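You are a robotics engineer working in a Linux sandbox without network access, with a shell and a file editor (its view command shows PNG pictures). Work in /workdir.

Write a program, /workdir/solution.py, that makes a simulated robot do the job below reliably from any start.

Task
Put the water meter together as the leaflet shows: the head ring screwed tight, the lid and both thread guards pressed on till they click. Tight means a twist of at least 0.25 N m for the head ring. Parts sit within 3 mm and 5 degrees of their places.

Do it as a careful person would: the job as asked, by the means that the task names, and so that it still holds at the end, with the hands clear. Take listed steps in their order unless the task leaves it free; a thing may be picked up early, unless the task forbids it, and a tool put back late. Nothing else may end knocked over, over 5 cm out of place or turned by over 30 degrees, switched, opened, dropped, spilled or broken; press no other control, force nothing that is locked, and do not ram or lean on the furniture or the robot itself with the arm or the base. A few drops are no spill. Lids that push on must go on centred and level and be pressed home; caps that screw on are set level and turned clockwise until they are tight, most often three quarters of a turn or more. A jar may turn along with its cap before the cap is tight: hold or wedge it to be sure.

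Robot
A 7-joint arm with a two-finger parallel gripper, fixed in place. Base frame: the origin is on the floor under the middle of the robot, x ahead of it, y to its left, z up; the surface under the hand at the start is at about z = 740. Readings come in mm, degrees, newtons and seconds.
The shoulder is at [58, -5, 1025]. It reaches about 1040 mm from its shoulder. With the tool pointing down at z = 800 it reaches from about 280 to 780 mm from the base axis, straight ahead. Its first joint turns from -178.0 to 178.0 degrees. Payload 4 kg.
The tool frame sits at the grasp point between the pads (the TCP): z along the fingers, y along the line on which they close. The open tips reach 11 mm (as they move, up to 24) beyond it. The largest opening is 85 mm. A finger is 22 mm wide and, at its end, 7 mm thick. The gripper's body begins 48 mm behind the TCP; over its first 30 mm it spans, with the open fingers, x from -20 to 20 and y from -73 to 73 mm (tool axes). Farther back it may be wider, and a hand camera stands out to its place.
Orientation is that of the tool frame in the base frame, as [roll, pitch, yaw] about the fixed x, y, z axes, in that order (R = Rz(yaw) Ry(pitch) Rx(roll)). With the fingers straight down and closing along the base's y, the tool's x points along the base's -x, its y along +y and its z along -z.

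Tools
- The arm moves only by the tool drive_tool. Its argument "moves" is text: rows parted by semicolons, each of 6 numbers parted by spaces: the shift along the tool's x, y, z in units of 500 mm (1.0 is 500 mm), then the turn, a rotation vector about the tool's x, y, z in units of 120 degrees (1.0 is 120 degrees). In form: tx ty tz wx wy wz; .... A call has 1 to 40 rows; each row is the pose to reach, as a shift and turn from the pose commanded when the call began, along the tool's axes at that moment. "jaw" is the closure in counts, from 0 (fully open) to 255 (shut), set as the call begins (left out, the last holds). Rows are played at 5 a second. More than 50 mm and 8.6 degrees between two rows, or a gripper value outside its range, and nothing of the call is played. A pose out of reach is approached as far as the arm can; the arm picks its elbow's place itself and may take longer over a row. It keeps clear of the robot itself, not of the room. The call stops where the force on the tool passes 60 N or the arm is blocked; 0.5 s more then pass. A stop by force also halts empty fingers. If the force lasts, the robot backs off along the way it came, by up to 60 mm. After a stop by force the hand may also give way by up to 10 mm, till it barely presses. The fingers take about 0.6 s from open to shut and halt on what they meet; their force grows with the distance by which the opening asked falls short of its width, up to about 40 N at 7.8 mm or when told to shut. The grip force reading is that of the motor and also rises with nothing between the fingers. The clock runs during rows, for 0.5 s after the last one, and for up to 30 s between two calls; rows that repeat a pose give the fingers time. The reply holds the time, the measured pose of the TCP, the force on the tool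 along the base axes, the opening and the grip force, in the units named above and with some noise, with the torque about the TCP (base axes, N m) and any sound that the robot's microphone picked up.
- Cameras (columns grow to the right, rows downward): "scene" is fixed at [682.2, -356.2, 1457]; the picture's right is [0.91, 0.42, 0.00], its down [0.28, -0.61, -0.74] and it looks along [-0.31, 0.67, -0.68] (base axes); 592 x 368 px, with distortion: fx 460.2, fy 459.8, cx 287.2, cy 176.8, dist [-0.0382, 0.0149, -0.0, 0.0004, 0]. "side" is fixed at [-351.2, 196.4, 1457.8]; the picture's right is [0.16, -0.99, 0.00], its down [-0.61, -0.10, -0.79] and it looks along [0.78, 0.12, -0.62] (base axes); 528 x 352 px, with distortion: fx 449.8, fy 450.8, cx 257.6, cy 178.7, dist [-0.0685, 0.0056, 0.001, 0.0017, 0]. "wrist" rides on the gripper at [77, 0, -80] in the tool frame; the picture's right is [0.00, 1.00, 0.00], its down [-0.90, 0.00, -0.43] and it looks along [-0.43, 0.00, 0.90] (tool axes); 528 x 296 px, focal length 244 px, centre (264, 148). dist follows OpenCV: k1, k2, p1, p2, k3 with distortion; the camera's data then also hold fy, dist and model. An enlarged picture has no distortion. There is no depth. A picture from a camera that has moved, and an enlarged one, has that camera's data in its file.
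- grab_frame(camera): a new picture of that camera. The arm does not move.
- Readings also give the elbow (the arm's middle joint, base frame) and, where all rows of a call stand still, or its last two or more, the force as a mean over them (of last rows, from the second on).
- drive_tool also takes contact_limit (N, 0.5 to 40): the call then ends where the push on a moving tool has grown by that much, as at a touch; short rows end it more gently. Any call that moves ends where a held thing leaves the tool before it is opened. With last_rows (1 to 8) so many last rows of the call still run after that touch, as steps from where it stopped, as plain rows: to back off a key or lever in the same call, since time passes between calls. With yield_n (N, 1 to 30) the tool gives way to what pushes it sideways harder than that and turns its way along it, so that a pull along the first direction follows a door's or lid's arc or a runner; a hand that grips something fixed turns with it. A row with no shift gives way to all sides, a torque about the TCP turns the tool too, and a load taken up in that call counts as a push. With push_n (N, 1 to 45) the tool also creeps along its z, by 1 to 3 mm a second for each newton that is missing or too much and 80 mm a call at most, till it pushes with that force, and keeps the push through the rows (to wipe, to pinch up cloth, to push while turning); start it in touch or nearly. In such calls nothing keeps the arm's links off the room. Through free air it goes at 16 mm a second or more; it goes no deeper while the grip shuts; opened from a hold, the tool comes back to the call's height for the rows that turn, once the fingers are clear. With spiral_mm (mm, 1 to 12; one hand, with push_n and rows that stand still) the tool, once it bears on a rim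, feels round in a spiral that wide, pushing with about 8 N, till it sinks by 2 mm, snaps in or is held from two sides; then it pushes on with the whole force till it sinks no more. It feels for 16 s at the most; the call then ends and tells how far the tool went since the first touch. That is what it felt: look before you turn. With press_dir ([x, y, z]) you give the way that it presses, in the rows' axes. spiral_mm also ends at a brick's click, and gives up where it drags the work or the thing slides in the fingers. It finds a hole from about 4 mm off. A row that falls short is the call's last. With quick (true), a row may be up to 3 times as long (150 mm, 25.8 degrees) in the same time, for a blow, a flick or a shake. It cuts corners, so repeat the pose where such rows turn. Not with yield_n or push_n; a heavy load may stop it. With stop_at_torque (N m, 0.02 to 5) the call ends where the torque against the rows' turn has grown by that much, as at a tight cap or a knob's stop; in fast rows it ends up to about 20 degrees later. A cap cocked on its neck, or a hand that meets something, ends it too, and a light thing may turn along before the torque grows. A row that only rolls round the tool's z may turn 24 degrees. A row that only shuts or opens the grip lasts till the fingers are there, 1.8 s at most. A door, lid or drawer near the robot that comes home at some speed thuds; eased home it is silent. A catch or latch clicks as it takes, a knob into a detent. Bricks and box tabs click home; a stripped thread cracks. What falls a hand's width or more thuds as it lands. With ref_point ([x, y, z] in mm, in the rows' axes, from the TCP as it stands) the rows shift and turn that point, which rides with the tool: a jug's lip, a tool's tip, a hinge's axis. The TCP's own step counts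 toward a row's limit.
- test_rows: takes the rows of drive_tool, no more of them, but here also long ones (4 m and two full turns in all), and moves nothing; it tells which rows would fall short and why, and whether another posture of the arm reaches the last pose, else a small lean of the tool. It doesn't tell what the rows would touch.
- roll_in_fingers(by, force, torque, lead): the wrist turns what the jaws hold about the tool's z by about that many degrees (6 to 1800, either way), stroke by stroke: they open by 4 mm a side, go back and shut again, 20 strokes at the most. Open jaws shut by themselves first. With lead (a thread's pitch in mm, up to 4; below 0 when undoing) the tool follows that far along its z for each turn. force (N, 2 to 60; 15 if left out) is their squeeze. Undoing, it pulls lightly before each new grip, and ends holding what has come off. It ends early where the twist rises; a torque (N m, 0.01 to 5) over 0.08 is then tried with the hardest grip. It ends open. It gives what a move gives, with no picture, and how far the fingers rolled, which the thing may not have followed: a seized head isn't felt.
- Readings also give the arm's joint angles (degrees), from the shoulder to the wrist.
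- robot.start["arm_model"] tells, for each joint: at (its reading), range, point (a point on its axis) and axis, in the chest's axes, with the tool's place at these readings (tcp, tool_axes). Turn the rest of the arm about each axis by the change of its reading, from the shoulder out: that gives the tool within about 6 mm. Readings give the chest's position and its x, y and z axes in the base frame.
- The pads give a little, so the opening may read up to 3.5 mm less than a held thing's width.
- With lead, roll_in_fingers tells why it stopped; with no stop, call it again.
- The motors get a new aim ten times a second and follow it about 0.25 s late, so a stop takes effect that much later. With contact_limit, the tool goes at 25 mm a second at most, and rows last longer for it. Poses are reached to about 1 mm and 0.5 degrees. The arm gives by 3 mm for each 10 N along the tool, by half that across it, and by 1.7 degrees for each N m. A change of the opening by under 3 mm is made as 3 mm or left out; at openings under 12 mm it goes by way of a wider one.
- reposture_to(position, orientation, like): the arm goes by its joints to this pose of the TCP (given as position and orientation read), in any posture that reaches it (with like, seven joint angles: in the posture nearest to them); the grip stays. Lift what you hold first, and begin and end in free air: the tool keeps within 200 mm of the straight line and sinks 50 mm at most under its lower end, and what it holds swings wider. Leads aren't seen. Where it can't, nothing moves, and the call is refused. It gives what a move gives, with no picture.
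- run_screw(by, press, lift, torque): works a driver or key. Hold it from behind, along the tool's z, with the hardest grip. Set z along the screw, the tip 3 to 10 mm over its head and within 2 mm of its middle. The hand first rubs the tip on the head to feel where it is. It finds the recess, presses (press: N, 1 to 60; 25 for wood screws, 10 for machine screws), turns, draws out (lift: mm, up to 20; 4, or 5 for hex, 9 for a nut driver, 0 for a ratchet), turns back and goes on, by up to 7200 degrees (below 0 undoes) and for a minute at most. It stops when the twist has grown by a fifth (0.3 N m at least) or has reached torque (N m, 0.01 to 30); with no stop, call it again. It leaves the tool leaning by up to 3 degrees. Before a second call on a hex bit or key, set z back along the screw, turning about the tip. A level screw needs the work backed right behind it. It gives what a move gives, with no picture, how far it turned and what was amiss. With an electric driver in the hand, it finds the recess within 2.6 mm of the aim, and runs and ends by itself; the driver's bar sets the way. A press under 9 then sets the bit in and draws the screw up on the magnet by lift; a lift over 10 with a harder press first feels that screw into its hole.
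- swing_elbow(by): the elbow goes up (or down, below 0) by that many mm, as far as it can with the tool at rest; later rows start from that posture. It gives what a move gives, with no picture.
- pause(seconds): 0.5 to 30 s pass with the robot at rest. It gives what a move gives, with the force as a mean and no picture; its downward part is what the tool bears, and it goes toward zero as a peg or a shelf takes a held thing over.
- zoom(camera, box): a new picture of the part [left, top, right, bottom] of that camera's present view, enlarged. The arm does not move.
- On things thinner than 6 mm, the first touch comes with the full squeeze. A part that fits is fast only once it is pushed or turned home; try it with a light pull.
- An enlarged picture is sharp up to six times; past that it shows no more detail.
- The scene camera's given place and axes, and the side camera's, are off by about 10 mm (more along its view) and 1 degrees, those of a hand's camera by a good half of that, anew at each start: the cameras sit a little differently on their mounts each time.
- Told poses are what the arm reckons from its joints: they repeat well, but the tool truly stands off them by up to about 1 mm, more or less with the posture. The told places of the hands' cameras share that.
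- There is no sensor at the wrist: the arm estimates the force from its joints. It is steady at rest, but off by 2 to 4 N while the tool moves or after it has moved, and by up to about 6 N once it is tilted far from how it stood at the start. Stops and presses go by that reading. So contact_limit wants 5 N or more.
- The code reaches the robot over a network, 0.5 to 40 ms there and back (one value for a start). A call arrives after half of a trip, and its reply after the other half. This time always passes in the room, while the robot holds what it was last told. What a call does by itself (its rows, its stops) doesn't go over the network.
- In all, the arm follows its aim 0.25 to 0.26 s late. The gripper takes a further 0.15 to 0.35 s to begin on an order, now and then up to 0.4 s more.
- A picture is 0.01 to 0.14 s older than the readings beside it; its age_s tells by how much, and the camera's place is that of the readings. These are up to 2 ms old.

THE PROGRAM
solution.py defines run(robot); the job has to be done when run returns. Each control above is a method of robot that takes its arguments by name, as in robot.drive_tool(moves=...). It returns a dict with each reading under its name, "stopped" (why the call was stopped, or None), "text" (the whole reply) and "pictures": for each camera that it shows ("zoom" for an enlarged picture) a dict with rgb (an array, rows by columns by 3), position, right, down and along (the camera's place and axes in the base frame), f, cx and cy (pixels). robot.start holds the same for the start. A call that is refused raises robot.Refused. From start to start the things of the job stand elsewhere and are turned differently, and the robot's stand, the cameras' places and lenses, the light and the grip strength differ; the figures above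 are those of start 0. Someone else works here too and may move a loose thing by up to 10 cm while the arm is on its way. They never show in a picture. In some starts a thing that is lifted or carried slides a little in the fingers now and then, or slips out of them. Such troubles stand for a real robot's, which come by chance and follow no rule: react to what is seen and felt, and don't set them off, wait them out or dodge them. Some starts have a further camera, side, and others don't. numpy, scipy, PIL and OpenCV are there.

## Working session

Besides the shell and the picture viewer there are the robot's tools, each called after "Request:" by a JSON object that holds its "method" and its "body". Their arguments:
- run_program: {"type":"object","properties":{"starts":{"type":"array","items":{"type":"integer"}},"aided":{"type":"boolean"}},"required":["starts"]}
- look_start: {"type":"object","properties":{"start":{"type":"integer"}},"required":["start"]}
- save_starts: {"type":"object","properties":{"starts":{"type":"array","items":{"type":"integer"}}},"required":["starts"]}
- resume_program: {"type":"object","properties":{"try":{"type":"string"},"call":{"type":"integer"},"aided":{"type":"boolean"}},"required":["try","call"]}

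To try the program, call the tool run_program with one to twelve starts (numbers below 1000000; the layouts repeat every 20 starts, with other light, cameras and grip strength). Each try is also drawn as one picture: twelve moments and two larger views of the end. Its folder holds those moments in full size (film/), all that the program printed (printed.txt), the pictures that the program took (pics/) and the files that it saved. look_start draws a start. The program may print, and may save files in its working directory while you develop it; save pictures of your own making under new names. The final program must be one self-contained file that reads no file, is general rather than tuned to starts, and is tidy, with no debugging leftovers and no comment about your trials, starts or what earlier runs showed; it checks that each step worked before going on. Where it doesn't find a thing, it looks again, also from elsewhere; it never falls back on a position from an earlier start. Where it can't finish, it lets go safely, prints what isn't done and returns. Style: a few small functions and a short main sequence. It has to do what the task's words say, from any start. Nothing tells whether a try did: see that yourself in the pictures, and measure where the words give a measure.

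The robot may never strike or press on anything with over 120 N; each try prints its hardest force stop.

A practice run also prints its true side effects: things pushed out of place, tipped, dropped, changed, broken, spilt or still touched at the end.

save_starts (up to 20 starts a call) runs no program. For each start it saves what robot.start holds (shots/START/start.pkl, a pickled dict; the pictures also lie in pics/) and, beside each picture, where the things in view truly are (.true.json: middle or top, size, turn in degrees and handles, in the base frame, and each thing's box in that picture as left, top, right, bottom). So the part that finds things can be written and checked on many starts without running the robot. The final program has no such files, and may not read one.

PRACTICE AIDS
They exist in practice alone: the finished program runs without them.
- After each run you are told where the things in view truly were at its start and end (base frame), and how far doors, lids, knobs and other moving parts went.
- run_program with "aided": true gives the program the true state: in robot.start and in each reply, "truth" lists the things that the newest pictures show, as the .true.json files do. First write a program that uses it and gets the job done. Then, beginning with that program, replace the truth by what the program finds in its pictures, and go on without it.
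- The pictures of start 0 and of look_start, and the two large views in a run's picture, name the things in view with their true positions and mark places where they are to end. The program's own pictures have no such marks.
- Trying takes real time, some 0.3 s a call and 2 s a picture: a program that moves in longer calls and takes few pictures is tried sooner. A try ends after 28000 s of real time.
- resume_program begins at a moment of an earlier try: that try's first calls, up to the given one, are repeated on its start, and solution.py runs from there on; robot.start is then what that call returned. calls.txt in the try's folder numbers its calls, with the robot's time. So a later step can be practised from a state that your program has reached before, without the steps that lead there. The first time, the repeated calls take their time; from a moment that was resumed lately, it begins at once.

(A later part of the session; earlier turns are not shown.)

```bash
cd /workdir/dev; cat p3*.py p4*.py
```

```text
# ---------------------------------------------------------------- fitting shapes to edges

def circle(radius, z, count=48):
    angles = (np.arange(count) + 0.5) * 2 * np.pi / count
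    out = np.outer(np.cos(angles), X) + np.outer(np.sin(angles), Y)
    return radius * out + z * Z, np.cross(Z, out)


def line(a, b):
    count = max(2, int(length(b - a) / 2.5))
    return np.linspace(a, b, count + 2)[1:-1], np.tile(unit(b - a), (count, 1))


def flanks(a, b, radius, eye):
    """The two outlines of a cylinder from a to b."""
    axis = unit(b - a)
    to_eye = eye - a - axis * ((eye - a) @ axis)
    if length(to_eye) < 1.5 * radius:
        return []
    near = radius / length(to_eye)
    side = np.cross(axis, unit(to_eye)) * np.sqrt(1 - near ** 2)
    return [line(a + radius * out, b + radius * out)
            for out in (near * unit(to_eye) + side, near * unit(to_eye) - side)]


class Round:
    """A turned shape: its outline as (radius, z) from the foot up, and the holes in its top and foot."""

    period = 0  # the spin after which it looks the same again

    def __init__(self, outline, hole=0.0, socket=0.0):
        self.outline, self.hole, self.socket = np.array(outline, float), hole, socket
        self.radius, self.height = self.outline.max(axis=0)
        self.hull = np.vstack([circle(r * share, z, 16)[0] for r, z in self.outline for share in (1, 0.4)])

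    def curves(self, eye):
        curves = [circle(r, z) for r, z in self.outline]
        curves += [circle(r, z) for r, z in ((self.hole, self.height), (self.socket, 0)) if r]
        for (r, z), (r1, z1) in zip(self.outline, self.outline[1:]):
            if r == r1 and z1 - z > 6:
                curves += flanks(z * Z, z1 * Z, r, eye)
        return curves

    def above(self, z):
        """What shows of the shape when it is sunk by z into another."""
        return Round([(r, max(h, z)) for r, h in self.outline], self.hole)

    def width(self, points):
        return np.hypot(points[..., 0], points[..., 1])

    def edges(self, eye):
        """Points and tangents of the edges that an eye at this place in the shape's frame sees."""
        points, tangents = map(np.vstack, zip(*self.curves(eye)))
        rays = points[:, None] + unit(eye - points)[:, None] * np.arange(0.7, 90, 0.7)[:, None]
        outer = np.interp(rays[..., 2], *self.outline.T[::-1], left=0, right=0)
        seen = (self.width(rays) >= outer - 0.1).all(axis=1)
        return points[seen], tangents[seen]


class Housing(Round):
    """The meter's body; its pipes run along x."""

    def __init__(self):
        super().__init__([(28.55, 51), (28.55, FLANGE_Z), (24.04, FLANGE_Z), (24.04, RIM_Z)], 22.05)

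    def curves(self, eye):
        curves = [circle(28.55, FLANGE_Z), circle(24.04, RIM_Z), circle(22.05, RIM_Z)]
        for way in (X, -X):
            for start, end, radius in ((34, 46, 12.5), (46, 51, 15.0), (51, 65, 12.67)):
                curves += flanks(way * start + PIPE_Z * Z, way * end + PIPE_Z * Z, radius, eye)
        return curves


class Impeller(Round):
    """Seven vanes on a shaft with a knob."""

    period = 360 / 7

    def __init__(self):
        super().__init__([(14.3, 0), (14.3, 19), (4.8, 19), (4.8, 32), (6, 32), (6, 46), (5, 47)])

    def width(self, points):
        radius = super().width(points)
        aside = radius * np.sin(abs(np.angle((points[..., 0] + 1j * points[..., 1]) ** 7)) / 7)
        return np.where((aside > 0.7) & (radius > 4.8) & (points[..., 2] < 19), 99, radius)

    def curves(self, eye):
        curves = [circle(r, z, 24) for r, z in self.outline[-3:]] + flanks(32 * Z, 46 * Z, 6, eye)
        for vane, y in product(range(7), (-0.7, 0.7)):
            corners = np.array([[5, y, 19], [14.3, y, 19], [14.3, y, 0], [5, y, 0]]) @ turn(vane * self.period * Z)
            curves += [line(a, b) for a, b in zip(corners, corners[1:])]
        return curves


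class Guard(Round):
    """An eight-sided cap that lies on a flat, open towards +x."""

    period = 180
    MOUTH = np.array([9.5, 0, 16.5]), turn(-90 * Y)

    def __init__(self):
        super().__init__([(16.5, 0), (16.5, 18), (15.5, 19)])
        self.height, self.hull = 33.0, placed(self.hull, self.MOUTH)

    def width(self, points):
        x, y = abs(points[..., 0]), abs(points[..., 1])
        return np.maximum(np.maximum(x, y), (x + y) / np.sqrt(2))

    def curves(self, eye):
        corners = circle(1 / np.cos(np.pi / 8), 0, 8)[0]
        loops = [corners * r + z * Z for r, z in self.outline]
        curves = [line(a, b) for loop in loops for a, b in zip(loop, np.roll(loop, 1, axis=0))]
        return curves + [line(a, b) for a, b in zip(loops[0], loops[1])]

    def edges(self, eye):
        points, tangents = super().edges((eye - self.MOUTH[0]) @ self.MOUTH[1])
        return placed(points, self.MOUTH), tangents @ self.MOUTH[1].T


PIPE_Z, FLANGE_Z, RIM_Z, PIPE_END = 38.0, 56.4, 68.4, 65.3
HOUSING = Housing()


class Edges:
    """How strongly a picture changes across each edge of a shape, near where that should lie."""

    def __init__(self, view, shape, pose, reach):
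        eye = view.pose()[0]
        points, tangents = shape.edges((eye - pose[0]) @ pose[1])
        pixels = view.project(placed(points, pose))
        along = unit(view.project(placed(points + 0.1 * tangents, pose)) - pixels)
        inside = ((pixels > 3) & (pixels < np.array(view.rgb.shape[1::-1]) - 4)).all(axis=1)
        if inside.sum() < 20:
            raise Trouble('a thing is out of view')
        self.view, self.points, self.pixels = view, points[inside], pixels[inside]
        self.normals = along[inside, ::-1] * [1, -1]
        self.scale = view.f / length(placed(self.points, pose).mean(axis=0) - eye)
        self.steps = np.arange(-np.ceil(reach * self.scale) - 2, np.ceil(reach * self.scale) + 2.1, 0.5)
        across = self.pixels[:, None] + self.normals[:, None] * self.steps[:, None]
        samples = np.float32([across + along[inside, None] * s for s in (-1.5, 0, 1.5)])
        colours = np.mean([[map_coordinates(view.smooth[..., c], grid[..., ::-1].T, order=1, mode='nearest').T
                            for c in range(3)] for grid in samples], axis=0)
        self.slope = np.linalg.norm(np.gradient(colours, 0.5, axis=2), axis=0)
        self.crest = (self.slope == maximum_filter(self.slope, (1, 5))) & (self.slope > 0.007)
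        self.crest[:, [0, -1]] = False
        self.snap(reach)

    def offsets(self, pose, mount=None):
        """How far, in pixels, this pose puts the edges from where they were looked for."""
        return ((self.view.project(placed(self.points, pose), mount) - self.pixels) * self.normals).sum(1)

    def snap(self, reach):
        """Choose for each point the strong, near edge."""
        worth = self.crest * np.minimum(self.slope, 0.03) * np.exp(-(self.steps / self.scale / reach) ** 2)
        chosen = np.clip(worth.argmax(axis=1), 1, len(self.steps) - 2)
        a, b, c = (self.slope[np.arange(len(chosen)), chosen + k] for k in (-1, 0, 1))
        self.found = worth.max(axis=1) > 0
        self.at = self.steps[chosen] + self.found * 0.25 * (a - c) / np.minimum(a - 2 * b + c, -1e-9)

    def misses(self, pose, mount=None):
        return ((self.offsets(pose, mount) - self.at) / self.scale)[self.found]

    def support(self, pose):
        return float((abs(self.misses(pose)) < 0.3).sum() / len(self.points))

    def search(self, pose, freedom):
        """The change of pose, on a grid, that puts most points on edges."""
        axes = [np.linspace(-f, f, 2 * min(int(f / step), 14) + 1) if f >= step else [0.0]
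                for f, step in zip(freedom, [0.6] * 3 + [2.0] * 3)]
        grid = np.stack(np.meshgrid(*axes), -1).reshape(-1, 6)
        rates = np.array([self.offsets(moved(pose, 0.1 * e)) / 0.1 for e in np.eye(6)])
        worth = np.float32(self.crest * np.minimum(self.slope, 0.03))
        worth = cv2.GaussianBlur(worth, (int(3 * self.scale) * 2 + 1, 1), 0.7 * self.scale)
        cells = np.clip(np.float32(grid) @ np.float32(2 * rates) + len(self.steps) / 2, 0, len(self.steps) - 1)
        score = worth[np.arange(len(worth)), cells.astype(int)].mean(axis=1)
        return grid[np.argmax(score * (1 - 0.03 * ((grid / np.maximum(freedom, 1e-6)) ** 2).sum(axis=1)))]


def fit(view, shape, guess, freedom):
    """Fit a pose within about `freedom` (along and about its own axes) of the guess."""
    freedom = np.maximum(np.array(freedom, float), 1e-3)
    reach = length(freedom[:3]) + np.radians(freedom[3:].max()) * shape.radius + 1
    change = Edges(view, shape, guess, reach).search(guess, freedom)
    for reach in (1.0, 0.6, 0.4):
        edges = Edges(view, shape, moved(guess, change), reach)
        soft = reach / 2
        change = least_squares(lambda c: np.r_[soft * np.arctan(edges.misses(moved(guess, c)) / soft), c / freedom],
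                               change, x_scale=freedom, max_nfev=12).x
    return moved(guess, change), edges


def good_fits(view, guesses, least):
    """Fit (shape, pose, freedom) guesses; give (score, pose) where this share of the edges is in place."""
    fits = []
    for guess in guesses:
        with suppress(Trouble):
            pose, edges = fit(view, *guess)
            share = edges.support(pose)
            if share >= least:
                fits.append(((share - 0.5) * len(edges.points), pose))
    return fits


def best(scored, why):
    """The thing with the highest score among (score, thing) pairs."""
    if not scored:
        raise Trouble(why)
    return max(scored, key=lambda pair: pair[0])[1]


# ---------------------------------------------------------------- looking

class Eye:
    """The wrist camera, with its mount error once that is measured."""

    def __init__(self, hand):
        self.hand, self.mount = hand, np.zeros(6)
        self.lens = hand.robot.start['pictures']['wrist']
        self.in_tool = hand.axes.T @ View(self.lens, self.mount).told[1]

    def look(self):
        return View(self.hand.robot.grab_frame(camera='wrist')['pictures']['wrist'], self.mount)

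    def zoom(self, point, radius):
        """An enlarged picture of what lies within the radius of a point."""
        hand, lens = self.hand, self.lens
        seen = ((point - hand.pos) @ hand.axes - CAMERA_IN_TOOL) @ self.in_tool - self.mount[:3]
        seen = seen @ turn(self.mount[3:])
        size = np.array(lens['rgb'].shape[1::-1])
        half = np.clip(lens['f'] * radius * length(seen) / seen[2] ** 2, 25, size[1] / 2 - 1)
        middle = np.clip(lens['f'] * seen[:2] / seen[2] + [lens['cx'], lens['cy']], half, size - half)
        reply = hand.robot.zoom(camera='wrist', box=[int(v) for v in np.r_[middle - half, middle + half]])
        return View(reply['pictures']['zoom'], self.mount)


def vantage(point, heading, distance, behind=0.0):
    """The tool pose that has a point so far ahead of the fingers, leaning as little as it can."""
    axis = np.cross(compass(azimuth(point)), Z)
    for angle in sorted(range(-40, 41, 2), key=abs):
        axes = tool_axes(heading, axis * angle)
        pos = point - axes @ [behind, 0, distance]
        if in_reach(pos, axes):
            return pos, axes
    raise Trouble('a place is out of reach')


def see_housing(eye, pose):
    """Fit the housing in a new picture."""
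    view = eye.zoom(pose[0] + 45 * Z, 80)
    found = spot_housings(view, pose[0], 110)
    if not found:
        raise Trouble('the housing is not in view')
    pos, axes = found[0][1]
    if axes[:, 0] @ pose[1][:, 0] < 0:
        axes = axes @ turn(180 * Z)
    ray = unit(pos + PIPE_Z * Z - view.pose()[0])
    guesses = [(HOUSING, (pos + depth * ray, axes), [8, 8, 6, 0, 0, 6]) for depth in (-14, 0, 14)]
    return view, best(good_fits(view, guesses, 0.42), 'that is not the housing')


def calibrate(eye, pose):
    """See the housing from three sides; that gives its pose and the camera's mount error."""
    heading, sights = bearing(pose[1][:, 0]), []
    for turned, distance, behind in ((0, 170, 30), (0, 60, 0), (-90, 60, 0), (-90, 150, 50),
                                     (-180, 170, -30), (-180, 60, 0)):
        eye.hand.travel(*vantage(pose[0] + FLANGE_Z * Z, heading + turned, distance, behind))
        with suppress(Trouble):
            sights.append(see_housing(eye, pose))
    if len(sights) < 4:
        raise Trouble('the housing could not be measured')
    views, poses = zip(*sights)
    first = at_height(poses[0][0], TABLE), poses[0][1]

    def housing(x):
        return moved(first, np.array([x[6], x[7], 0, 0, 0, x[8]]))

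    x = np.zeros(9)
    for reach in (0.6, 0.6, 0.4):
        edges = [Edges(view, HOUSING, pose, reach) for view, pose in zip(views, poses)]
        x = least_squares(lambda x: np.concatenate([e.misses(housing(x), x[:6]) for e in edges]
                                                   + [x[:6] / [60, 60, 60, 8, 8, 8]]),
                          x, loss='soft_l1', f_scale=0.15).x
        eye.mount[:], poses = x[:6], [housing(x)] * len(views)
    return housing(x)


def find_housing(eye):
    """Look over the table from high up, starting where the scene camera points."""
    hand = eye.hand
    scene = View(hand.robot.start['pictures']['scene'], np.zeros(6))
    middle = scene.hit(scene.centre, TABLE)
    for side, radius in ((0, 400), (25, 400), (-25, 400), (10, 480), (-10, 480), (50, 400), (-50, 400)):
        angle = azimuth(middle) + side
        hand.travel(at_height(SHOULDER + radius * compass(angle), TABLE + 380), tool_axes(angle - 30))
        for _, guess in spot_housings(eye.look(), middle, 420)[:3]:
            with suppress(Trouble):
                pos, axes = see_housing(eye, guess)[1]
                heading = bearing(axes[:, 0])
                heading += 180 * (roll_at(pos, heading) < 0)
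                return calibrate(eye, (at_height(pos, TABLE), turn(heading * Z)))
    raise Trouble('the housing was not found')
```

```bash
cd /workdir/dev; cat p5*.py p6*.py
```

```text
# ---------------------------------------------------------------- the parts

@dataclass(eq=False)
class Part:
    name: str
    colour: str
    shape: Round
    radius: float  # at its widest
    width: float  # between the fingers
    grip: float  # height of the fingertips over its foot
    seat: float  # height of its foot over the table once it is fitted
    entry: float  # how far short of its seat it first meets the meter
    slack: float = 2.5  # how far short of its seat it may stop before it is screwed or pressed
    squeeze: float = 3.0
    pitch: int = 0  # of the hand that holds it; below 0 the hand leans back
    falls: tuple = (-90, -180)  # how far it may lie tipped about its y after a fall

    def middle(self, pose):
        return placed(self.shape.height / 2 * Z, pose)

    def resting(self, place, heading, tip=0):
        """Its pose with the middle over a place, tipped by an angle, and touching the table."""
        axes = turn(heading * Z) @ turn(tip * Y)
        foot = place - self.middle((np.zeros(3), axes))
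        return at_height(foot, TABLE - (self.shape.hull @ axes[2]).min()), axes


SIEVE = Part('sieve basket', 'black', Round([(21, 0), (21, 25)], 19), 21, 42, 17.5, 52, 17)
CUP = Part('measuring cup', 'white', Round([(18, 0), (18, 31)], 16), 18, 36, 23.5, 55, 22)
IMPELLER = Part('impeller', 'orange', Impeller(), 14.5, 12, 33, 58, 28, falls=(-90,))
PLATE = Part('bearing plate', 'green', Round([(15, 0), (15, 4), (20, 4), (20, 14)], 6.5, 6.5),
             20, 40, 4, 82, 23, falls=(-180,))
REGISTER = Part('dial register', 'white', Round([(20.5, 0), (20.5, 23), (19.5, 24)], socket=8),
                20.5, 41, 6, 96, 9)
SEAL = Part('seal ring', 'red', Round([(28.5, 0), (28.5, 5)], 24.7), 28.5, 6, -3, FLANGE_Z, 64,
            squeeze=6, falls=())
HEAD = Part('head ring', 'gold', Round([(28.5, 0), (28.5, 21.5), (25, 26), (25, 61.7), (24.2, 63)], 16.7, 25),
            28.5, 50, 36, 61, 59, slack=10, falls=(-95,))
LID = Part('dial lid', 'blue', Round([(28, 0), (28, 10), (26.3, 12)], socket=25.9), 28, 56, 2, 117, 7,
           slack=4, falls=(-180,))
GUARD = Part('thread guard', 'yellow', Guard(), 18, 33, 5, PIPE_Z - 16.5, 14.5,
             slack=12, squeeze=9, pitch=-15, falls=(-90,))
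GUARDS = GUARD, replace(GUARD, name='second thread guard')
PARTS = SIEVE, CUP, IMPELLER, PLATE, REGISTER, SEAL, HEAD, LID, *GUARDS
KNOB = Round(IMPELLER.shape.outline[-3:])
SHAFT = Round([(3.6, 23), (3.6, 32), *KNOB.outline])  # what looks the same however a fallen impeller has rolled
ATTEMPTS = 7
TIGHT = 0.38  # N m, with a margin over the 0.25 that the head ring needs
SEAL_REST = 10.0  # the height of the wooden rest on which the seal is laid out


def spot(view, part, middle, half):
    """Places where a patch of the part's colour and size lies on the table, the best first."""
    heights = [SEAL_REST] if part is SEAL else np.array([0.1, 0.5, 0.9]) * part.shape.height
    plans = [Plan(view, at_height(middle, TABLE + height), half, 2.0) for height in heights]
    colour, table = ([plan.draw(mask) for plan in plans] for mask in map(view.mask, (part.colour, 'table')))
    plan = plans[0]
    out = np.hypot(*plan.offsets(part.radius + 22)) - part.radius
    patch, around = out < -1, (out > 8) & (out < 22)
    if part is SEAL:
        patch, around = abs(out + 2) < 3, around | (out < -9)
    score = plan.mean(np.mean(colour, axis=0), patch) - 2 * plan.mean(np.min(colour, axis=0), around)
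    score *= np.minimum(plan.mean(np.mean(table, axis=0), around) / 0.5, 1)
    return [at_height(plan.points[cell], TABLE) for cell in plan.peaks(cv2.GaussianBlur(score, (0, 0), 1.5), 0.3)]


def looks_like(view, part, pose):
    """Whether the part has the right colour; only the register's top has a dark counter."""
    shape = part.shape
    rim = circle((shape.outline[-1, 0] + shape.hole) / 2 if shape.hole else 5, shape.height)[0]
    if part is REGISTER:
        face = np.vstack([circle(r, shape.height)[0] for r in (4, 7, 10, 13)])
        light = view.sample(view.smooth[..., 1], placed(face, pose))
        facing = unit(view.pose()[0] - pose[0]) @ pose[1][:, 2] > 0.4
        if facing and np.percentile(light, 6) > 0.8 * np.median(light):
            return False
        rim = circle(17, shape.height)[0]
    if tilt(pose) > 30:
        rim = np.vstack([circle(0.3 * part.radius, z)[0] for z in np.linspace(0, shape.height, 5)])
    return view.sample(view.mask(part.colour), placed(rim, pose)).mean() > 0.3


def right_end(view, part, pose):
    """1 if the end that faces the camera is as plain as it should be, -1 if not, 0 if that can't be told."""
    facing = unit(view.pose()[0] - part.middle(pose)) @ pose[1][:, 2]
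    if part not in (SIEVE, CUP, REGISTER, LID) or abs(facing) < 0.35:
        return 0
    end = np.vstack([circle(part.radius * k, part.shape.height * (facing > 0))[0] for k in (0.5, 0.62, 0.74, 0.86)])
    dark, usual, light = np.percentile(view.sample(view.smooth.sum(axis=2), placed(end, pose)), [4, 50, 96])
    plain = (usual - dark) + (light - usual) / 2 < 0.16 * usual
    return 1 if plain == ((facing > 0) == (part is LID)) else -1


def shape_in(part, pose):
    return SHAFT if part is IMPELLER and tilt(pose) > 60 else part.shape


def measure(eye, part, guess, freedom, shape=None, coloured=False):
    """Fit the part in an enlarged picture; it must show its edges."""
    view = eye.zoom(part.middle(guess), np.hypot(part.radius, part.shape.height / 2) + max(freedom[:3]) + 4)
    return recognise(view, part, [(shape or shape_in(part, guess), guess, freedom)], coloured)


def recognise(view, part, guesses, coloured=True):
    fits = good_fits(view, guesses, 0.5 if coloured and part is not SEAL else 0.4)
    return best([(score + 15 * right_end(view, part, pose), pose) for score, pose in fits
                 if not coloured or looks_like(view, part, pose)], f'the {part.name} is not where it was expected')


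def on_table(part, pose, slide, spin):
    """The freedom of a part to slide on the table, and to spin where that shows."""
    up = abs(pose[1][2])
    return np.r_[slide - (slide - 0.6) * up, spin * up * [1, 1, bool(part.shape.period)]]


def measure_loose(eye, part, place, fallen=False):
    """The pose of a part that stands near this place on the table, or may have fallen over there."""
    view = eye.zoom(at_height(place, TABLE + part.shape.height / 2), np.hypot(part.radius, part.shape.height / 2) + 16)
    if part is SEAL:
        return recognise(view, part, [(part.shape, (at_height(place, TABLE + 6), np.eye(3)), [8, 8, 8, 0, 0, 0])])
    poses = [part.resting(place, heading) for heading in np.arange(0, part.shape.period or 1, 26)]
    for tip in part.falls * fallen:
        headings = range(0, 1 if tip == -180 else 45 if part in GUARDS else 360, 24)
        poses += [moved(part.resting(place, heading, tip), [0, 0, shift, 0, 0, 0])
                  for heading, shift in product(headings, (0, 11) if part is IMPELLER else (0,))]
    return recognise(view, part, [(shape_in(part, pose), pose, on_table(part, pose, 11, 14)) for pose in poses])


def rest_direction(eye, pose):
    """The compass direction of the wooden rest under the seal, or None if there is none."""
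    view = eye.zoom(pose[0], 45)
    bar = np.array([[x, y, 3] for x in range(-20, 21, 4) for y in (-4, 0, 4)], float)
    wood = view.mask('wood')
    shares = {angle: view.sample(wood, placed(bar, (pose[0], turn(angle * Z)))).mean()
              for angle in range(0, 180, 3)}
    best = [2 * angle for angle, share in shares.items() if share > max(0.4, max(shares.values()) - 0.1)]
    return bearing(sum(map(compass, best))) / 2 if best else None


def mouth_contrast(eye, pose):
    """How plainly a bore shows in the -x end of a guard."""
    view = eye.zoom(pose[0] + 16 * Z, 28)
    end = moved(pose, [-9.5, 0, 16.5, 0, 90, 0])
    rings = [view.sample(view.smooth.sum(axis=2), placed(circle(r, 0)[0], end)) for r in (11.5, 14.8)]
    return float(np.mean(abs(rings[0] - rings[1])))


# ---------------------------------------------------------------- the bench

LEAFLET_WIDTH = 420.0


def hand_points(opening):
    """Points on the outside of the fingers, the camera, the gripper's box and the wrist, in the tool frame."""
    finger = (11, 0, 0), (11, 7, 0), (11, 14, 10), (14, 14, 35), (14, 32, 42), (19, 32, 65)
    points = [(way * x, side * (opening / 2 + y), tip_length(opening) - back)
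              for x, y, back in finger for side in (1, -1) for way in (1, 0, -1)]
    points += [(x, y, z) for x, z in ((100, -78), (68, -70), (-59, -87), (-34, -87)) for y in (-30, 0, 30)]
    return np.vstack([points] + [circle(55, z, 8)[0] for z in (-140, -195, -250, -310)])


def grasp_of(part, pitch=0, side=0, foot=0):
    """The part's pose in the tool frame; the seal is taken by its wall, on one side."""
    axes = tool_axes(0) @ turn(pitch * Y)
    lowest = 0.8 + 11 * abs(np.sin(np.radians(pitch))) - foot
    tips = max(part.grip, lowest) * Z + side * 25.2 * Y
    return tip_length(part.width) * Z - tips @ axes, axes.T


def fallen_grasp(part, pose, heading, pitch):
    """The grasp that has the low corner of each pad just under the middle of a fallen part's side."""
    axes = tool_axes(heading) @ turn(pitch * Y)
    corner = np.array([-11 * pitch / 45, 0, tip_length(part.width)])
    side = placed((part.grip + part.shape.height) / 2 * Z, pose)
    lowest = TABLE + 1 + (11 - corner[0]) * axes[2, 0] * -1
    return relative(pose, (at_height(side, max(side[2] - 8, lowest)) - axes @ corner, axes))


def spot_leaflet(view, middle, back):
    """The ends of the straight edge on which the white sheet stands."""
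    plan = Plan(view, middle + 150 * back, 360, 3.0)
    paper = cv2.morphologyEx(np.uint8(plan.draw(view.mask('paper')) > 0.5), cv2.MORPH_OPEN, np.ones((5, 5)))
    border = (cv2.dilate(paper, np.ones((3, 3))) > paper) & (plan.draw(view.mask('table')) > 0.3)
    points = plan.points[border]
    best = points[:0]
    for angle in range(-45, 46):
        near = abs(((points - middle) @ turn(angle * Z) @ back)[:, None] - np.arange(80, 260, 2)) < 3
        near = near[:, near.sum(axis=0).argmax()]
        if near.sum() > len(best):
            best, along = points[near], turn((angle - 90) * Z) @ back
    if len(best) < 70:
        raise Trouble('the leaflet was not found')
    order = np.argsort(best @ along)
    runs = np.split(best[order], np.nonzero(np.diff(best[order] @ along) > 80)[0] + 1)
    ends = max(runs, key=len)[[0, -1]]
    unseen = max(LEAFLET_WIDTH - length(ends[1] - ends[0]), 0)
    return (ends.mean(axis=0), turn(bearing(along) * Z)), LEAFLET_WIDTH + unseen


class Bench:
    """What is known of the housing, the loose parts and the leaflet, and safe ways between them."""

    def __init__(self, hand):
        self.hand, self.eye = hand, Eye(hand)
        self.housing = find_housing(self.eye)
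        self.top = TABLE + RIM_Z  # of the meter as built so far
        self.places = {}
        pos, axes = self.housing
        self.back = axes[:, 1] * np.sign(axes[:, 1] @ (pos - SHOULDER))
        self.leaflet, self.leaflet_width = (pos + 130 * self.back, turn((bearing(self.back) - 90) * Z)), 500
        with suppress(Trouble):
            self.leaflet, self.leaflet_width = spot_leaflet(self.look_down(pos + 110 * self.back), pos, self.back)

    def room(self, points, part):
        """How near these points come to anything on the table but this part."""
        things = [[*self.housing[0][:2], self.top, 29]]
        things += [[*placed(x * X, self.housing)[:2], TABLE + 55, 17] for x in (-55, -35, 35, 55)]
        for other, pose in self.places.items():
            if other is not part:
                hull, middle = placed(other.shape.hull, pose), other.middle(pose)
                things.append([*middle[:2], hull[:, 2].max(), np.hypot(*(hull - middle)[:, :2].T).max() + 1])
        things = np.array(things)
        aside = np.linalg.norm(points[:, None, :2] - things[:, :2], axis=2) - things[:, 3]
        x, y, z = ((points - self.leaflet[0]) @ self.leaflet[1]).T
        sheet = np.max([abs(x) - self.leaflet_width / 2, 0.57 * z - 0.82 * y, z - 270], axis=0) - 8
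        return min(np.maximum(aside, points[:, 2:] - things[:, 2]).min(), sheet.min())

    def stops(self, pos, axes):
        """The poses to pass on the way to this one: by the front where a place lies beside the leaflet."""
        back, stops = self.leaflet[1][:, 1], []
        if length((pos - self.hand.pos)[:2]) > 120:
            for point, turned in ((self.hand.pos, self.hand.aim), (pos, axes)):
                behind = (point - self.leaflet[0]) @ back
                if behind > 0 and point[2] < TABLE + 290:
                    stops.append((point - back * (behind + 40), turned))
        return stops + [(pos, axes)]

    def move(self, pos, axes):
        """Go up, across and down."""
        hand = self.hand
        safe = self.top + 15 + (hand.pos[2] - hand.held()[0][2] if hand.grasp else 25)
        hand.rise(safe)
        for stop in self.stops(at_height(pos, max(pos[2], safe)), axes):
            hand.travel(*stop)
        if pos[2] < safe:
            hand.go(pos)

    def skim(self, part, pos, axes):
        """Take the held part to over this pose, slowly and no higher than the things below require."""
        hand = self.hand
        body = np.vstack([hand_points(part.width), placed(part.shape.hull, hand.grasp)])

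        def height(point, turned):
            lowest = TABLE + 18 - (body @ turned[2]).min()
            free = (z for z in lowest + np.arange(0, 130, 10)
                    if self.room(placed(body, (at_height(point, z), turned)), part) > 9)
            return next(free, lowest + 130)

        for stop in self.stops(pos, axes):
            path = [(hand.pos, hand.aim)] + hand.route(*stop, speed=16)
            heights, rows = np.array([height(*pose) for pose in path]), np.arange(len(path))
            heights = (heights - 12 * np.maximum(abs(rows - rows[:, None]) - 1, 0)).max(axis=1)
            hand.go(at_height(hand.pos, heights[0]), step=10)
            hand.follow([(at_height(point, z), turned) for (point, turned), z in zip(path, heights)][1:])

    def roomiest(self, part, options):
        """Sort (pose, grasp, effort) options by the room for the hand, less the effort."""
        body, rated = hand_points(part.width + 14), []
        for pose, grasp, effort in options:
            pos, axes = tool_pose(grasp, pose)
            points = placed(body, (pos, axes))
            if points[:, 2].min() > TABLE and all(in_reach(pos + up * Z, axes) for up in (0, self.top + 15 - TABLE)):
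                room = min(self.room(points, part), 15)
                effort += 0.01 * abs(roll_at(pos, heading_and_lean(axes)[0]) - 45)
                rated.append((room + 2 * min(room - 4, 0) - effort, pose, grasp))
        if not rated:
            raise Trouble(f'the {part.name} is out of reach')
        return [option[1:] for option in sorted(rated, key=lambda option: -option[0])]

    def choose_grasp(self, part, spins):
        """The part's pose, spun about its axis, and the grasp for it."""
        pose = self.places[part]
        pitches, sides = range(-30, -4 if part.pitch else 31, 5), (1, -1) if part is SEAL else (0,)
        return self.roomiest(part, [(moved(pose, [0, 0, 0, 0, 0, spin]), grasp_of(part, pitch, side, pose[0][2] - TABLE),
                                     0.4 * abs(pitch - part.pitch))
                                    for spin, pitch, side in product(spins, pitches, sides)])[0]

    def choose_fallen_grasp(self, part):
        """A grasp from which the hand can pitch far forward, with the pose of the part to go with it."""
        pose, options = self.places[part], []
        if tilt(pose) > 150:
            poses = [part.resting(part.middle(pose), heading, -180) for heading in range(0, 360, 15)]
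            rests = [(pose, bearing(pose[1][:, 1]) - 90) for pose in poses]
        else:
            headings = bearing(-pose[1][:, 2]) + np.arange(0, 360, 45 if part in GUARDS else 360)
            rests = [(part.resting(part.middle(pose), heading, -90) if part in GUARDS else pose, heading)
                     for heading in headings]
        for (pose, heading), pitch in product(rests, range(-45 if -90 not in part.falls else -30, 1, 5)):
            options.append((pose, fallen_grasp(part, pose, heading, pitch), 0.3 * pitch))
        return self.roomiest(part, options)[0]

    def choose_rest(self, part, tips):
        """The tool pose that sets the held part down in the open, tipped as little as can be."""
        hand, options = self.hand, []
        here, tool = part.middle(hand.held()), (hand.pos, hand.axes)
        level = part.resting(here, bearing(hand.axes[:, 1]) - 90, -tilt(hand.held()))
        grasp = relative((hand.held()[0], level[1]), tool)
        for x, y in product((-60, 0, 60), repeat=2):
            place = here + x * X + y * Y
            clear = self.room(place + circle(part.radius + 12, 0, 12)[0] - (place[2] - TABLE) * Z, part)
            if clear > 0 and (x == y == 0 or (place - self.housing[0]) @ self.back > -130):
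                for tip, heading, drop in product(tips, range(0, 360, 20), (0, 6, 12)):
                    pos, axes = part.resting(place, heading, tip)
                    options.append(((pos + drop * Z, axes), grasp, -0.4 * tip + 0.5 * drop + 0.02 * np.hypot(x, y)))
        for pose, _ in self.roomiest(part, options)[:150:3]:
            if hand.can_reach(*tool_pose(grasp, pose)):
                return tool_pose(grasp, pose)
        raise Trouble(f'there is no room to turn the {part.name} over')

    def look_down(self, point, distance=330, turned=180):
        self.move(*vantage(point, bearing(self.back) + turned, distance, -50))
        return self.eye.look()

    def note_parts(self, view, parts, fallen):
        """Measure those of these parts that are to be seen in the picture."""
        for part in parts:
            for place in spot(view, part, self.housing[0], 480)[:5]:
                taken = [length((place - other.middle(pose))[:2]) < 25 for other, pose in self.places.items()]
                if part not in self.places and not any(taken) and length(place - self.housing[0]) > 45:
                    with suppress(Trouble):
                        self.places[part] = measure_loose(self.eye, part, place, fallen)

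    def survey(self, parts, first=()):
        """Look for these parts from one place after another until all are found."""
        along = self.housing[1][:, 0]
        stops = [(point, 240, 180) for point in first]
        for turned, behind, steps in ((180, -40, (0, 240, -240)), (130, 20, (-260, 0, 260)),
                                      (-130, -90, (260, 0, -260))):
            stops += [(self.housing[0] + step * along + behind * self.back, 300, turned) for step in steps]
        for stop in stops:
            missing = [part for part in parts if part not in self.places]
            if missing:
                with suppress(Trouble):
                    self.note_parts(self.look_down(*stop), missing, bool(first))
```

```bash
cd /workdir/dev; cat p7*.py; cat x_log.py hook.py; cat sm.sh fl.sh lg.sh
```

```text
# ---------------------------------------------------------------- handling a part

def grasp_spins(bench, part):
    """Look at a part that can be taken from certain sides only; give those sides as spins."""
    eye, pose = bench.eye, bench.places[part]
    if part is SEAL:
        direction = rest_direction(eye, pose)
        if direction is not None:
            return [direction - bearing(pose[1][:, 0]) + spin for spin in (0, 180)]
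    return range(0, 360, 10)


def find_mouth(bench, part):
    """Look at both ends of a guard and note its pose with the open one ahead."""
    pose, ends = bench.places[part], []
    for spin in (0, 180):
        pose = moved(pose, [0, 0, 0, 0, 0, spin])
        bench.move(*vantage(pose[0] + 16 * Z, bearing(pose[1][:, 0]), 100, -15))
        pose = measure(bench.eye, part, pose, [4, 4, 2, 0, 0, 10])
        ends.append((mouth_contrast(bench.eye, pose), pose))
    bench.places[part] = min(ends, key=lambda end: end[0])[1]


def check_grip(hand, part):
    if abs(hand.opening - part.width) > 2.4 or hand.reply['grasp_force'] < 6:
        raise Trouble(f'the {part.name} is not in the fingers')


def grip(bench, part, pose, grasp):
    """Come down on the part, checking all the way that it is still there, and grip it."""
    hand = bench.hand
    hand.jaws(part.width + (10 if part is SEAL else 14))
    pos, axes = tool_pose(grasp, pose)
    bench.move(pos + 70 * Z, axes)
    for height in (max(part.shape.height - part.grip + 12, 25), 0, None):
        pose = measure(bench.eye, part, pose, on_table(part, pose, 4, 6))
        if height is not None:
            pos, axes = tool_pose(grasp, pose)
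            if hand.go(pos + height * Z, axes, contact_limit=6):
                raise Trouble(f'the fingers met something at the {part.name}')
    hand.hold(pose)
    hand.grasp[0][1] = grasp[0][1]
    hand.jaws(part.width - part.squeeze)
    check_grip(hand, part)


def turn_over(bench, part, tips):
    """Grip a fallen part with the hand leaning back, and set it down with the hand leaning forward."""
    hand = bench.hand
    grip(bench, part, *bench.choose_fallen_grasp(part))
    pos, axes = bench.choose_rest(part, tips)
    bench.skim(part, pos, axes)
    hand.go(pos + 4 * Z, step=10, contact_limit=6)
    hand.go(pos, step=2, contact_limit=6)
    if hand.pos[2] > pos[2] + 6:
        raise Trouble(f'the {part.name} can not be set down')
    release(hand, part)


def find_again(bench, part):
    """Find a part that has gone astray and stand it up; a long one gets there by way of its side."""
    for _ in range(4):
        last = bench.places.pop(part, bench.housing)[0]
        bench.survey([part], first=[at_height(place, TABLE) for place in (bench.hand.pos, last)])
        if part not in bench.places:
            raise Missing(f'the {part.name} is nowhere to be seen')
        pose = bench.places[part]
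        heading = bearing(-pose[1][:, 2]) if 30 < tilt(pose) < 150 else azimuth(pose[0]) - 120
        bench.move(*vantage(part.middle(pose), heading, 130, -20))
        pose = bench.places[part] = measure_loose(bench.eye, part, part.middle(pose), fallen=True)
        if tilt(pose) < 30:
            return
        turn_over(bench, part, [-90] if tilt(pose) > 150 and -90 in part.falls else range(0, -71, -5))
    raise Trouble(f'the {part.name} does not stand up')


def pick(bench, part):
    spins = np.arange(0, 360, part.shape.period or 10)
    if part in GUARDS:
        find_mouth(bench, part)
        spins = [0]
    if part is SEAL:
        place = bench.places[part][0]
        bench.move(*vantage(place, azimuth(place) - 90, 150, 30))
        spins = grasp_spins(bench, part)
    grip(bench, part, *bench.choose_grasp(part, spins))


def see_held(bench, part):
    """Measure how the part sits in the fingers."""
    check_grip(bench.hand, part)
    freedom = [4, 2, 4, 8, 8, 0] if part is SEAL else [4, 1, 5, 2, 8, 4 * bool(part.shape.period)]
    bench.hand.hold(measure(bench.eye, part, bench.hand.held(), freedom))


def align(bench, part, pose):
    for _ in range(2):
        see_held(bench, part)
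        bench.hand.settle(*tool_pose(bench.hand.grasp, pose))


def carry(bench, part, pose):
    """Take the part low over the table, and lift it only beside the meter."""
    hand = bench.hand
    pos, axes = tool_pose(hand.grasp, pose)
    away = at_height(hand.held()[0] - pose[0], 0)
    bench.skim(part, pos + away * min(1, 105 / length(away)) * (part not in GUARDS), axes)
    hand.rise(pos[2])
    hand.go(pos)
    check_grip(hand, part)


def insert(bench, part, seat, way):
    """Feed the held part gently along -way to its seat, trying round about where it catches."""
    hand = bench.hand
    across = np.cross(way, seat[1][:, 1]), seat[1][:, 1]
    for a, b in ((0, 0), (0, 0), (1, 0), (-1, 0), (0, 1), (0, -1)):
        align(bench, part, (seat[0] + (part.entry + 3) * way + a * across[0] + b * across[1], seat[1]))
        hand.shift(-(part.entry + 4.5) * way, step=3, contact_limit=6)
        check_grip(hand, part)
        short = (hand.held()[0] - seat[0]) @ way
        if short < part.slack:
            return
        hand.shift((part.entry + 4 - short) * way, step=5)
    raise Trouble(f'the {part.name} does not go in')


def release(hand, part, lift=45):
    hand.jaws(part.width + 12)
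    hand.grasp = None
    hand.shift(lift * Z, step=10)


def press(hand, way, most, reach=8):
    """Push along -way, harder step by step, until it clicks; take the load off again."""
    start, rest, asked = hand.pos, hand.force @ way, np.zeros(3)
    while not hand.snaps and hand.force @ way - rest < most and (start - hand.pos) @ way < reach:
        step = np.round(-length(asked) * way - 2.5 * way - asked)
        asked += step
        if hand.shift(step, step=1.5):
            return
    hand.shift(hand.pos - start - asked, step=4)


def seat_of(bench, part):
    return bench.housing[0] + part.seat * Z, bench.housing[1]


def see_seated(bench, part):
    """Check in a picture that the part sits level and down in its place."""
    seat = seat_of(bench, part)
    look = vantage(seat[0] + part.shape.height * Z, bearing(seat[1][:, 0]), 75)
    bench.hand.travel(*look)
    bench.hand.jaws(85)
    sunk = part.shape.above(part.entry) if part in (SIEVE, CUP) else KNOB if part is IMPELLER else None
    pose = measure(bench.eye, part, seat, [2, 2, 4, 4, 4, 0], sunk, coloured=True)
    if pose[0][2] - seat[0][2] > 3 or tilt(pose) > 5:
        raise Trouble(f'the {part.name} is not down in its place')
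    return pose


# ---------------------------------------------------------------- the steps

def stack(bench, part):
    """Lower a part on to the meter and let it go."""
    seat = seat_of(bench, part)
    carry(bench, part, (at_height(seat[0], bench.top + 15), seat[1]))
    insert(bench, part, seat, Z)
    release(bench.hand, part)


def over_meter(bench, tips, opening, turned=0):
    """The tool pose on the meter's axis with the fingertips at this height over the table."""
    pos, axes = bench.housing
    return pos + (tips + tip_length(opening)) * Z, tool_axes(bearing(axes[:, 0]) + turned)


def seal_is_down(bench):
    """Whether the seal shows on the flange from both sides."""
    hand, pos = bench.hand, bench.housing[0]
    ring = pos + np.vstack([circle(r, FLANGE_Z + 5)[0] for r in (26, 28)])
    for turned in (-180, 0):
        hand.travel(*over_meter(bench, bench.top - TABLE + 15, 74, turned))
        view = bench.eye.zoom(pos + FLANGE_Z * Z, 40)
        near = ring[(ring - pos) @ hand.axes[:, 0] > 14]
        if view.sample(view.mask('red'), near).mean() < 0.85:
            return False
    return True


def ease_seal_down(bench):
    """Centre the seal with a light pinch and a half turn, then nudge it down with the tips."""
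    hand = bench.hand
    hand.travel(*over_meter(bench, bench.top - TABLE + 15, 74))
    hand.go(*over_meter(bench, FLANGE_Z + 2, 54), contact_limit=6)
    hand.jaws(54)
    hand.go(*over_meter(bench, FLANGE_Z + 2, 54, -170))
    hand.jaws(70)
    hand.go(*over_meter(bench, 90, 50, -170))
    hand.jaws(50)
    hand.go(*over_meter(bench, FLANGE_Z + 5, 50, -170), step=3, contact_limit=6)
    hand.jaws(74)
    hand.rise(bench.top + 25)


def slip_on_seal(bench, part):
    """No finger fits between the seal and the stack, so the seal slides down by itself."""
    hand, (pos, axes) = bench.hand, bench.housing
    carry(bench, part, (at_height(pos, bench.top + 15), axes))
    overhang = max(tip_length(part.width) - hand.grasp[0][2], 0)
    align(bench, part, (at_height(pos, bench.top + overhang + 1.5), axes))
    release(hand, part, 20)
    hand.jaws(74)
    for tries_left in range(3, -1, -1):
        if seal_is_down(bench):
            return
        if tries_left:
            ease_seal_down(bench)
    raise Trouble('the seal ring is not down on the flange')


def screw_tight(bench):
    """Turn the head ring until a fresh stroke meets the torque almost at once."""
    hand = bench.hand
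    hand.jaws(HEAD.width + 16)
    hand.settle(*over_meter(bench, bench.top - TABLE + 15, HEAD.width))
    hand.go(*over_meter(bench, HEAD.seat + HEAD.grip + 6, HEAD.width), contact_limit=6)
    for _ in range(5):
        reply = hand.read(hand.robot.roll_in_fingers(by=1440, force=20, torque=TIGHT, lead=2))
        tight = 'torque' in (reply['stopped'] or '') and reply['fingers rolled'] < 200
        if tight:
            break
    hand.jaws(75)
    hand.shift(45 * Z)
    if not tight:
        raise Trouble('the head ring does not come tight')


def press_home(bench, part, pos, axes, way):
    """Press with the shut fingertips on a place of the part until it clicks."""
    hand = bench.hand
    hand.jaws(0)
    for _ in range(2):
        if not hand.snaps:
            hand.travel(at_height(pos + 8 * way, hand.pos[2]), axes)
            hand.go(pos + 8 * way, contact_limit=6)
            hand.go(pos - 2 * way, step=3, contact_limit=6)
            press(hand, way, 50)
            hand.shift(8 * way)
            hand.shift(35 * Z)
    if not hand.snaps:
        raise Trouble(f'the {part.name} does not click')


def push_on_guard(bench, part):
    hand, (pos, axes) = bench.hand, bench.housing
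    out = axes[:, 0] * (-1 if part is GUARDS[0] else 1)
    seat = pos + part.seat * Z + (PIPE_END - part.entry + 9.5) * out, turn(bearing(-out) * Z)
    carry(bench, part, (seat[0] + (part.entry + 8) * out + 10 * Z, seat[1]))
    insert(bench, part, seat, out)
    press(hand, out, 18, reach=(hand.held()[0] - seat[0]) @ out - 1.5)
    if (hand.held()[0] - seat[0]) @ out > 4:
        hand.shift(20 * out, step=3)
        raise Trouble(f'the {part.name} does not go on')
    release(hand, part)
    end = seat[0] + (9.5 + 2 + 11) * out + (16.5 - 6 + tip_length(0)) * Z
    press_home(bench, part, end, tool_axes(bearing(-out)), out)
    hand.jaws(85)
    bench.places[part] = measure(bench.eye, part, seat, [4, 2, 2, 10, 3, 3])


def put_back(bench, part):
    """Set down a part that is still held where it came from, and open the hand."""
    hand = bench.hand
    with suppress(Trouble):
        if hand.grasp and hand.reply['grasp_force'] > 6 and hand.opening > 2:
            place = bench.places[part]
            bench.move(*tool_pose(hand.grasp, (place[0] + 15 * Z, place[1])))
            hand.shift(-25 * Z, step=3, contact_limit=6)
    hand.jaws(min(hand.opening + 12, 85))
    hand.grasp = None


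def fit_part(bench, part):
    """Fetch one part and fit it."""
    pick(bench, part)
    bench.hand.snaps = 0
    if part in GUARDS:
        return push_on_guard(bench, part)
    (slip_on_seal if part is SEAL else stack)(bench, part)
    bench.top = max(bench.top, TABLE + part.seat + part.shape.height)
    if part is HEAD:
        screw_tight(bench)
    if part is LID:
        press_home(bench, part, *over_meter(bench, bench.top - TABLE + 2, 0), Z)
    if part is not SEAL:
        see_seated(bench, part)
    del bench.places[part]


def persist(bench, part):
    """Fit a part, starting over where something goes wrong."""
    for attempt in range(ATTEMPTS):
        try:
            if attempt or part not in bench.places:
                find_again(bench, part)
            return fit_part(bench, part)
        except Trouble as trouble:
            put_back(bench, part)
            if isinstance(trouble, Missing) or attempt == ATTEMPTS - 1:
                raise


def run(robot):
    hand, todo = Hand(robot), list(PARTS)
    try:
        bench = Bench(hand)
        bench.survey(PARTS)
        while todo:
            persist(bench, todo[0])
            todo.pop(0)
    except (Trouble, robot.Refused) as why:
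        print(f'Stopped, because {why}. Not fitted: ' + ', '.join(part.name for part in todo))
    hand.rise(TABLE + 220)
_run,_recognise=run,recognise
G={}
def caller(): return '<'.join(f.name for f in traceback.extract_stack()[-3::-1][:5] if f.name not in('w','measure','run','_run','<module>','fit_part','recognise','persist','best'))
_fit=fit
def fit(view,shape,guess,freedom):
    p,e=_fit(view,shape,guess,freedom); G['cand'].append((e.support(p),p,len(e.points),guess)); return p,e
def recognise(view,part,guesses,*a,**k):
    G['cand']=[]; p=None; R=G['robot']
    try:
        p=_recognise(view,part,guesses,*a,**k); return p
    finally:
        if G['cand']:
            ok=p is not None
            s,p,n,g=max(G['cand'],key=lambda c:(c[1] is p,c[0]))
            R.fits.append((len(R.pics)-1,part.name+' '+caller().split('<')[0]+('' if ok else ' NO'),p))
            T=[t for t in getattr(R,'truth0',[]) if t['name'] in part.name]
            LOG(f"see#{R.n}",'ok' if ok else 'no' if 'note_parts' in caller() else 'NO',part.name,caller(),part.middle(p),'d',(p[0]-g[0])@g[1],'rot',turn_between(g[1],p[1]),'tilt',round(tilt(p),1),'sup',round(s,2),'col',looks_like(view,part,p),*[('T',t['centre'],t['tilt']) for t in T])
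def _ti(self,*a):
    Exception.__init__(self,*a)
    if 'note_parts' not in caller(): LOG('TROUBLE',*a,caller())
Trouble.__init__=_ti
def trace(f,show=False):
    def w(*a,**k):
        if not show: LOG('==',f.__name__,*[x.name for x in a if isinstance(x,Part)],'#',G['robot'].n)
        r=f(*a,**k)
        if show: LOG('->',f.__name__,show(r,*a))
        return r
    return w
for n in ('fit_part','find_again','turn_over'): globals()[n]=trace(globals()[n])
calibrate=trace(calibrate,lambda r,eye,p:(r[0],round(bearing(r[1][:,0]),2),eye.mount))
spot_leaflet=trace(spot_leaflet,lambda r,*a:(r[0][0],round(bearing(r[0][1][:,0])),round(r[1])))
mouth_contrast=trace(mouth_contrast,lambda r,*a:round(r,3))
rest_direction=trace(rest_direction,lambda r,*a:r)
seal_is_down=trace(seal_is_down,lambda r,*a:r)
press=trace(press,lambda r,h,*a:(h.snaps,h.force))
insert=trace(insert,lambda r,b,part,seat,way:(b.hand.held()[0]-seat[0])@seat[1])
def _hp(pos,axes):
    h,l=heading_and_lean(axes); return pos,'head',round(h),'pitch',round(turn_between(tool_axes(h),axes)[1])
Bench.choose_grasp=trace(Bench.choose_grasp,lambda r,*a:_hp(*tool_pose(r[1],r[0])))
Bench.choose_fallen_grasp=trace(Bench.choose_fallen_grasp,lambda r,*a:_hp(*tool_pose(r[1],r[0])))
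Bench.choose_rest=trace(Bench.choose_rest,lambda r,b,*a:(_hp(*r),'tip',round(tilt((0,r[1]@b.hand.grasp[1])))))
_bi=Bench.__init__
def bi(s,h): G['bench']=s; _bi(s,h)
Bench.__init__=bi
def run(robot):
    robot=G['robot']=Spy(robot); robot.fits=[]; G['cand']=[]; t=time.time(); c=time.process_time()
    try: _run(robot); LOG('END')
    except Exception: LOG(traceback.format_exc()); print('CRASH')
    b=G['bench']; LOG('real',round(time.time()-t),'cpu',round(time.process_time()-c))
    for p in robot.pics: p['rgb']=cv2.imencode('.png',p['rgb'])[1]
    pickle.dump(dict(pics=robot.pics,truth=robot.start.get('truth'),housing=getattr(b,'housing',None),mount=b.eye.mount,fits=robot.fits,leaflet=getattr(b,'leaflet',None)),open('data.pkl','wb'))


# ================================================================ dev hooks
import pickle, time, traceback
np.set_printoptions(precision=2, suppress=True, linewidth=200)
def LOG(*a):
    with open('log.txt','a') as f: print(*a,file=f)
class Spy:
    def __init__(s,robot):
        s.r=robot; s.start=robot.start; s.Refused=robot.Refused; s.n=0; s.last=robot.start; s.pics=[]; s.truth0=[]
    def __getattr__(s,name):
        def call(**kw):
            s.n+=1
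            r=getattr(s.r,name)(**kw)
            k={a:b for a,b in kw.items() if a!='moves'}
            if 'position' in r:
                s.last=r
                extra=[l for l in r['text'].split('\n') if l.split(':')[0] not in ('time_s','position','orientation','contact_force','moment','opening','grasp_force','joint angles','elbow','chest position','chest axes',"joints allow a turn about the tool's z of")]
                LOG(f"  #{s.n} t{r['time_s']} {'' if name=='drive_tool' else name}{k or ''} r{kw.get('moves','').count(';')+1} P{r['position']} O{r['orientation']} F{r['contact_force']} M{r['moment']} op{r['opening']} g{r['grasp_force']} J{[round(j) for j in r['joint angles']]}",*extra)
            else: LOG(f"  #{s.n} {name} {k}",r["text"].replace("\n"," | ") if name=="test_rows" else "")
            if "truth" in r: s.truth=s.truth0=r["truth"]
            for c,p in r.get('pictures',{}).items(): p['n']=s.n; p['truth']=s.truth0; p['hand']=(s.last['position'],s.last['orientation'],s.last['opening'])
            s.pics+=[dict(p) for p in r.get('pictures',{}).values()]
            return r
        return call
#!/bin/bash
# summary of troubles: sm.sh RUN
for r in /workdir/runs/$1_*; do echo "## ${r##*_}"; grep -E "TROUBLE|Error|seal_is_down False|left the tool|== turn_over|pop" $r/log.txt | sed -E 's/ O\[.* op/ op/; s/ J\[.*left the tool.*/ LEFT/; s/is not where it was expected/NOT THERE/' | grep -v "slipped out" | cut -c1-130; done
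#!/bin/bash
# fallen-part log: fl.sh run from
sed -n "/${2:-== find_again}/,\$p" /workdir/runs/$1/log.txt | grep -E "^==|^-> choose_[fr]|TROUBLE|left the tool|Error|^see.*(lay|find_again|turn_over)|^real" | grep -v "^see.*ok.* grip<" | sed -E 's/ d \[.* tilt/ tilt/; s/array//g; s/measure_loose<//; s/note_parts<survey/sv/; s/<[a-z_<]+//; s/ +/ /g; s/sup 0\./sup ./; s/([0-9])\.[0-9]*([] ,])/\1\2/g; s/ col True//; s/ O\[.* op/ op/; s/ J\[.*left the tool.*/ LEFT/' | cut -c1-135
#!/bin/bash
# short log: own notes, plus calls with options/sounds.  lg.sh run from-pattern to-pattern width
r=$(ls -d /workdir/runs/*$1* | head -1)
sed -n "/${2:-.}/,/${3:-^real}/p" $r/log.txt | grep -v -E "^  #[0-9]+ (zoom|grab_frame)|^see#[0-9]+ no " | sed -E "s/ mean force: \[[^]]*\]//" | grep -v -E '^  #[0-9]+ t[0-9.]+  r[0-9]+ P.*J\[[^]]*\]$' | sed -E "s/ O\[[^]]*\]//; s/ J\[[^]]*\]//; s/ M\[[^]]*\]//; s/ col True//; s/\('T', /T/g; s/ rot \[[-0. ]*\] tilt 0.0//; s/\.0([],])/\1/g; s/ t[0-9.]+ / /; s/contact_limit/cl/; s/the force on the tool changed by as much as was asked; the commanded pose now lies on the measured pose/touch/; s/<[a-z_<]+//; s/ +/ /g; s/([0-9]\.[0-9])[0-9]/\1/g" | cut -c1-${4:-200}
```

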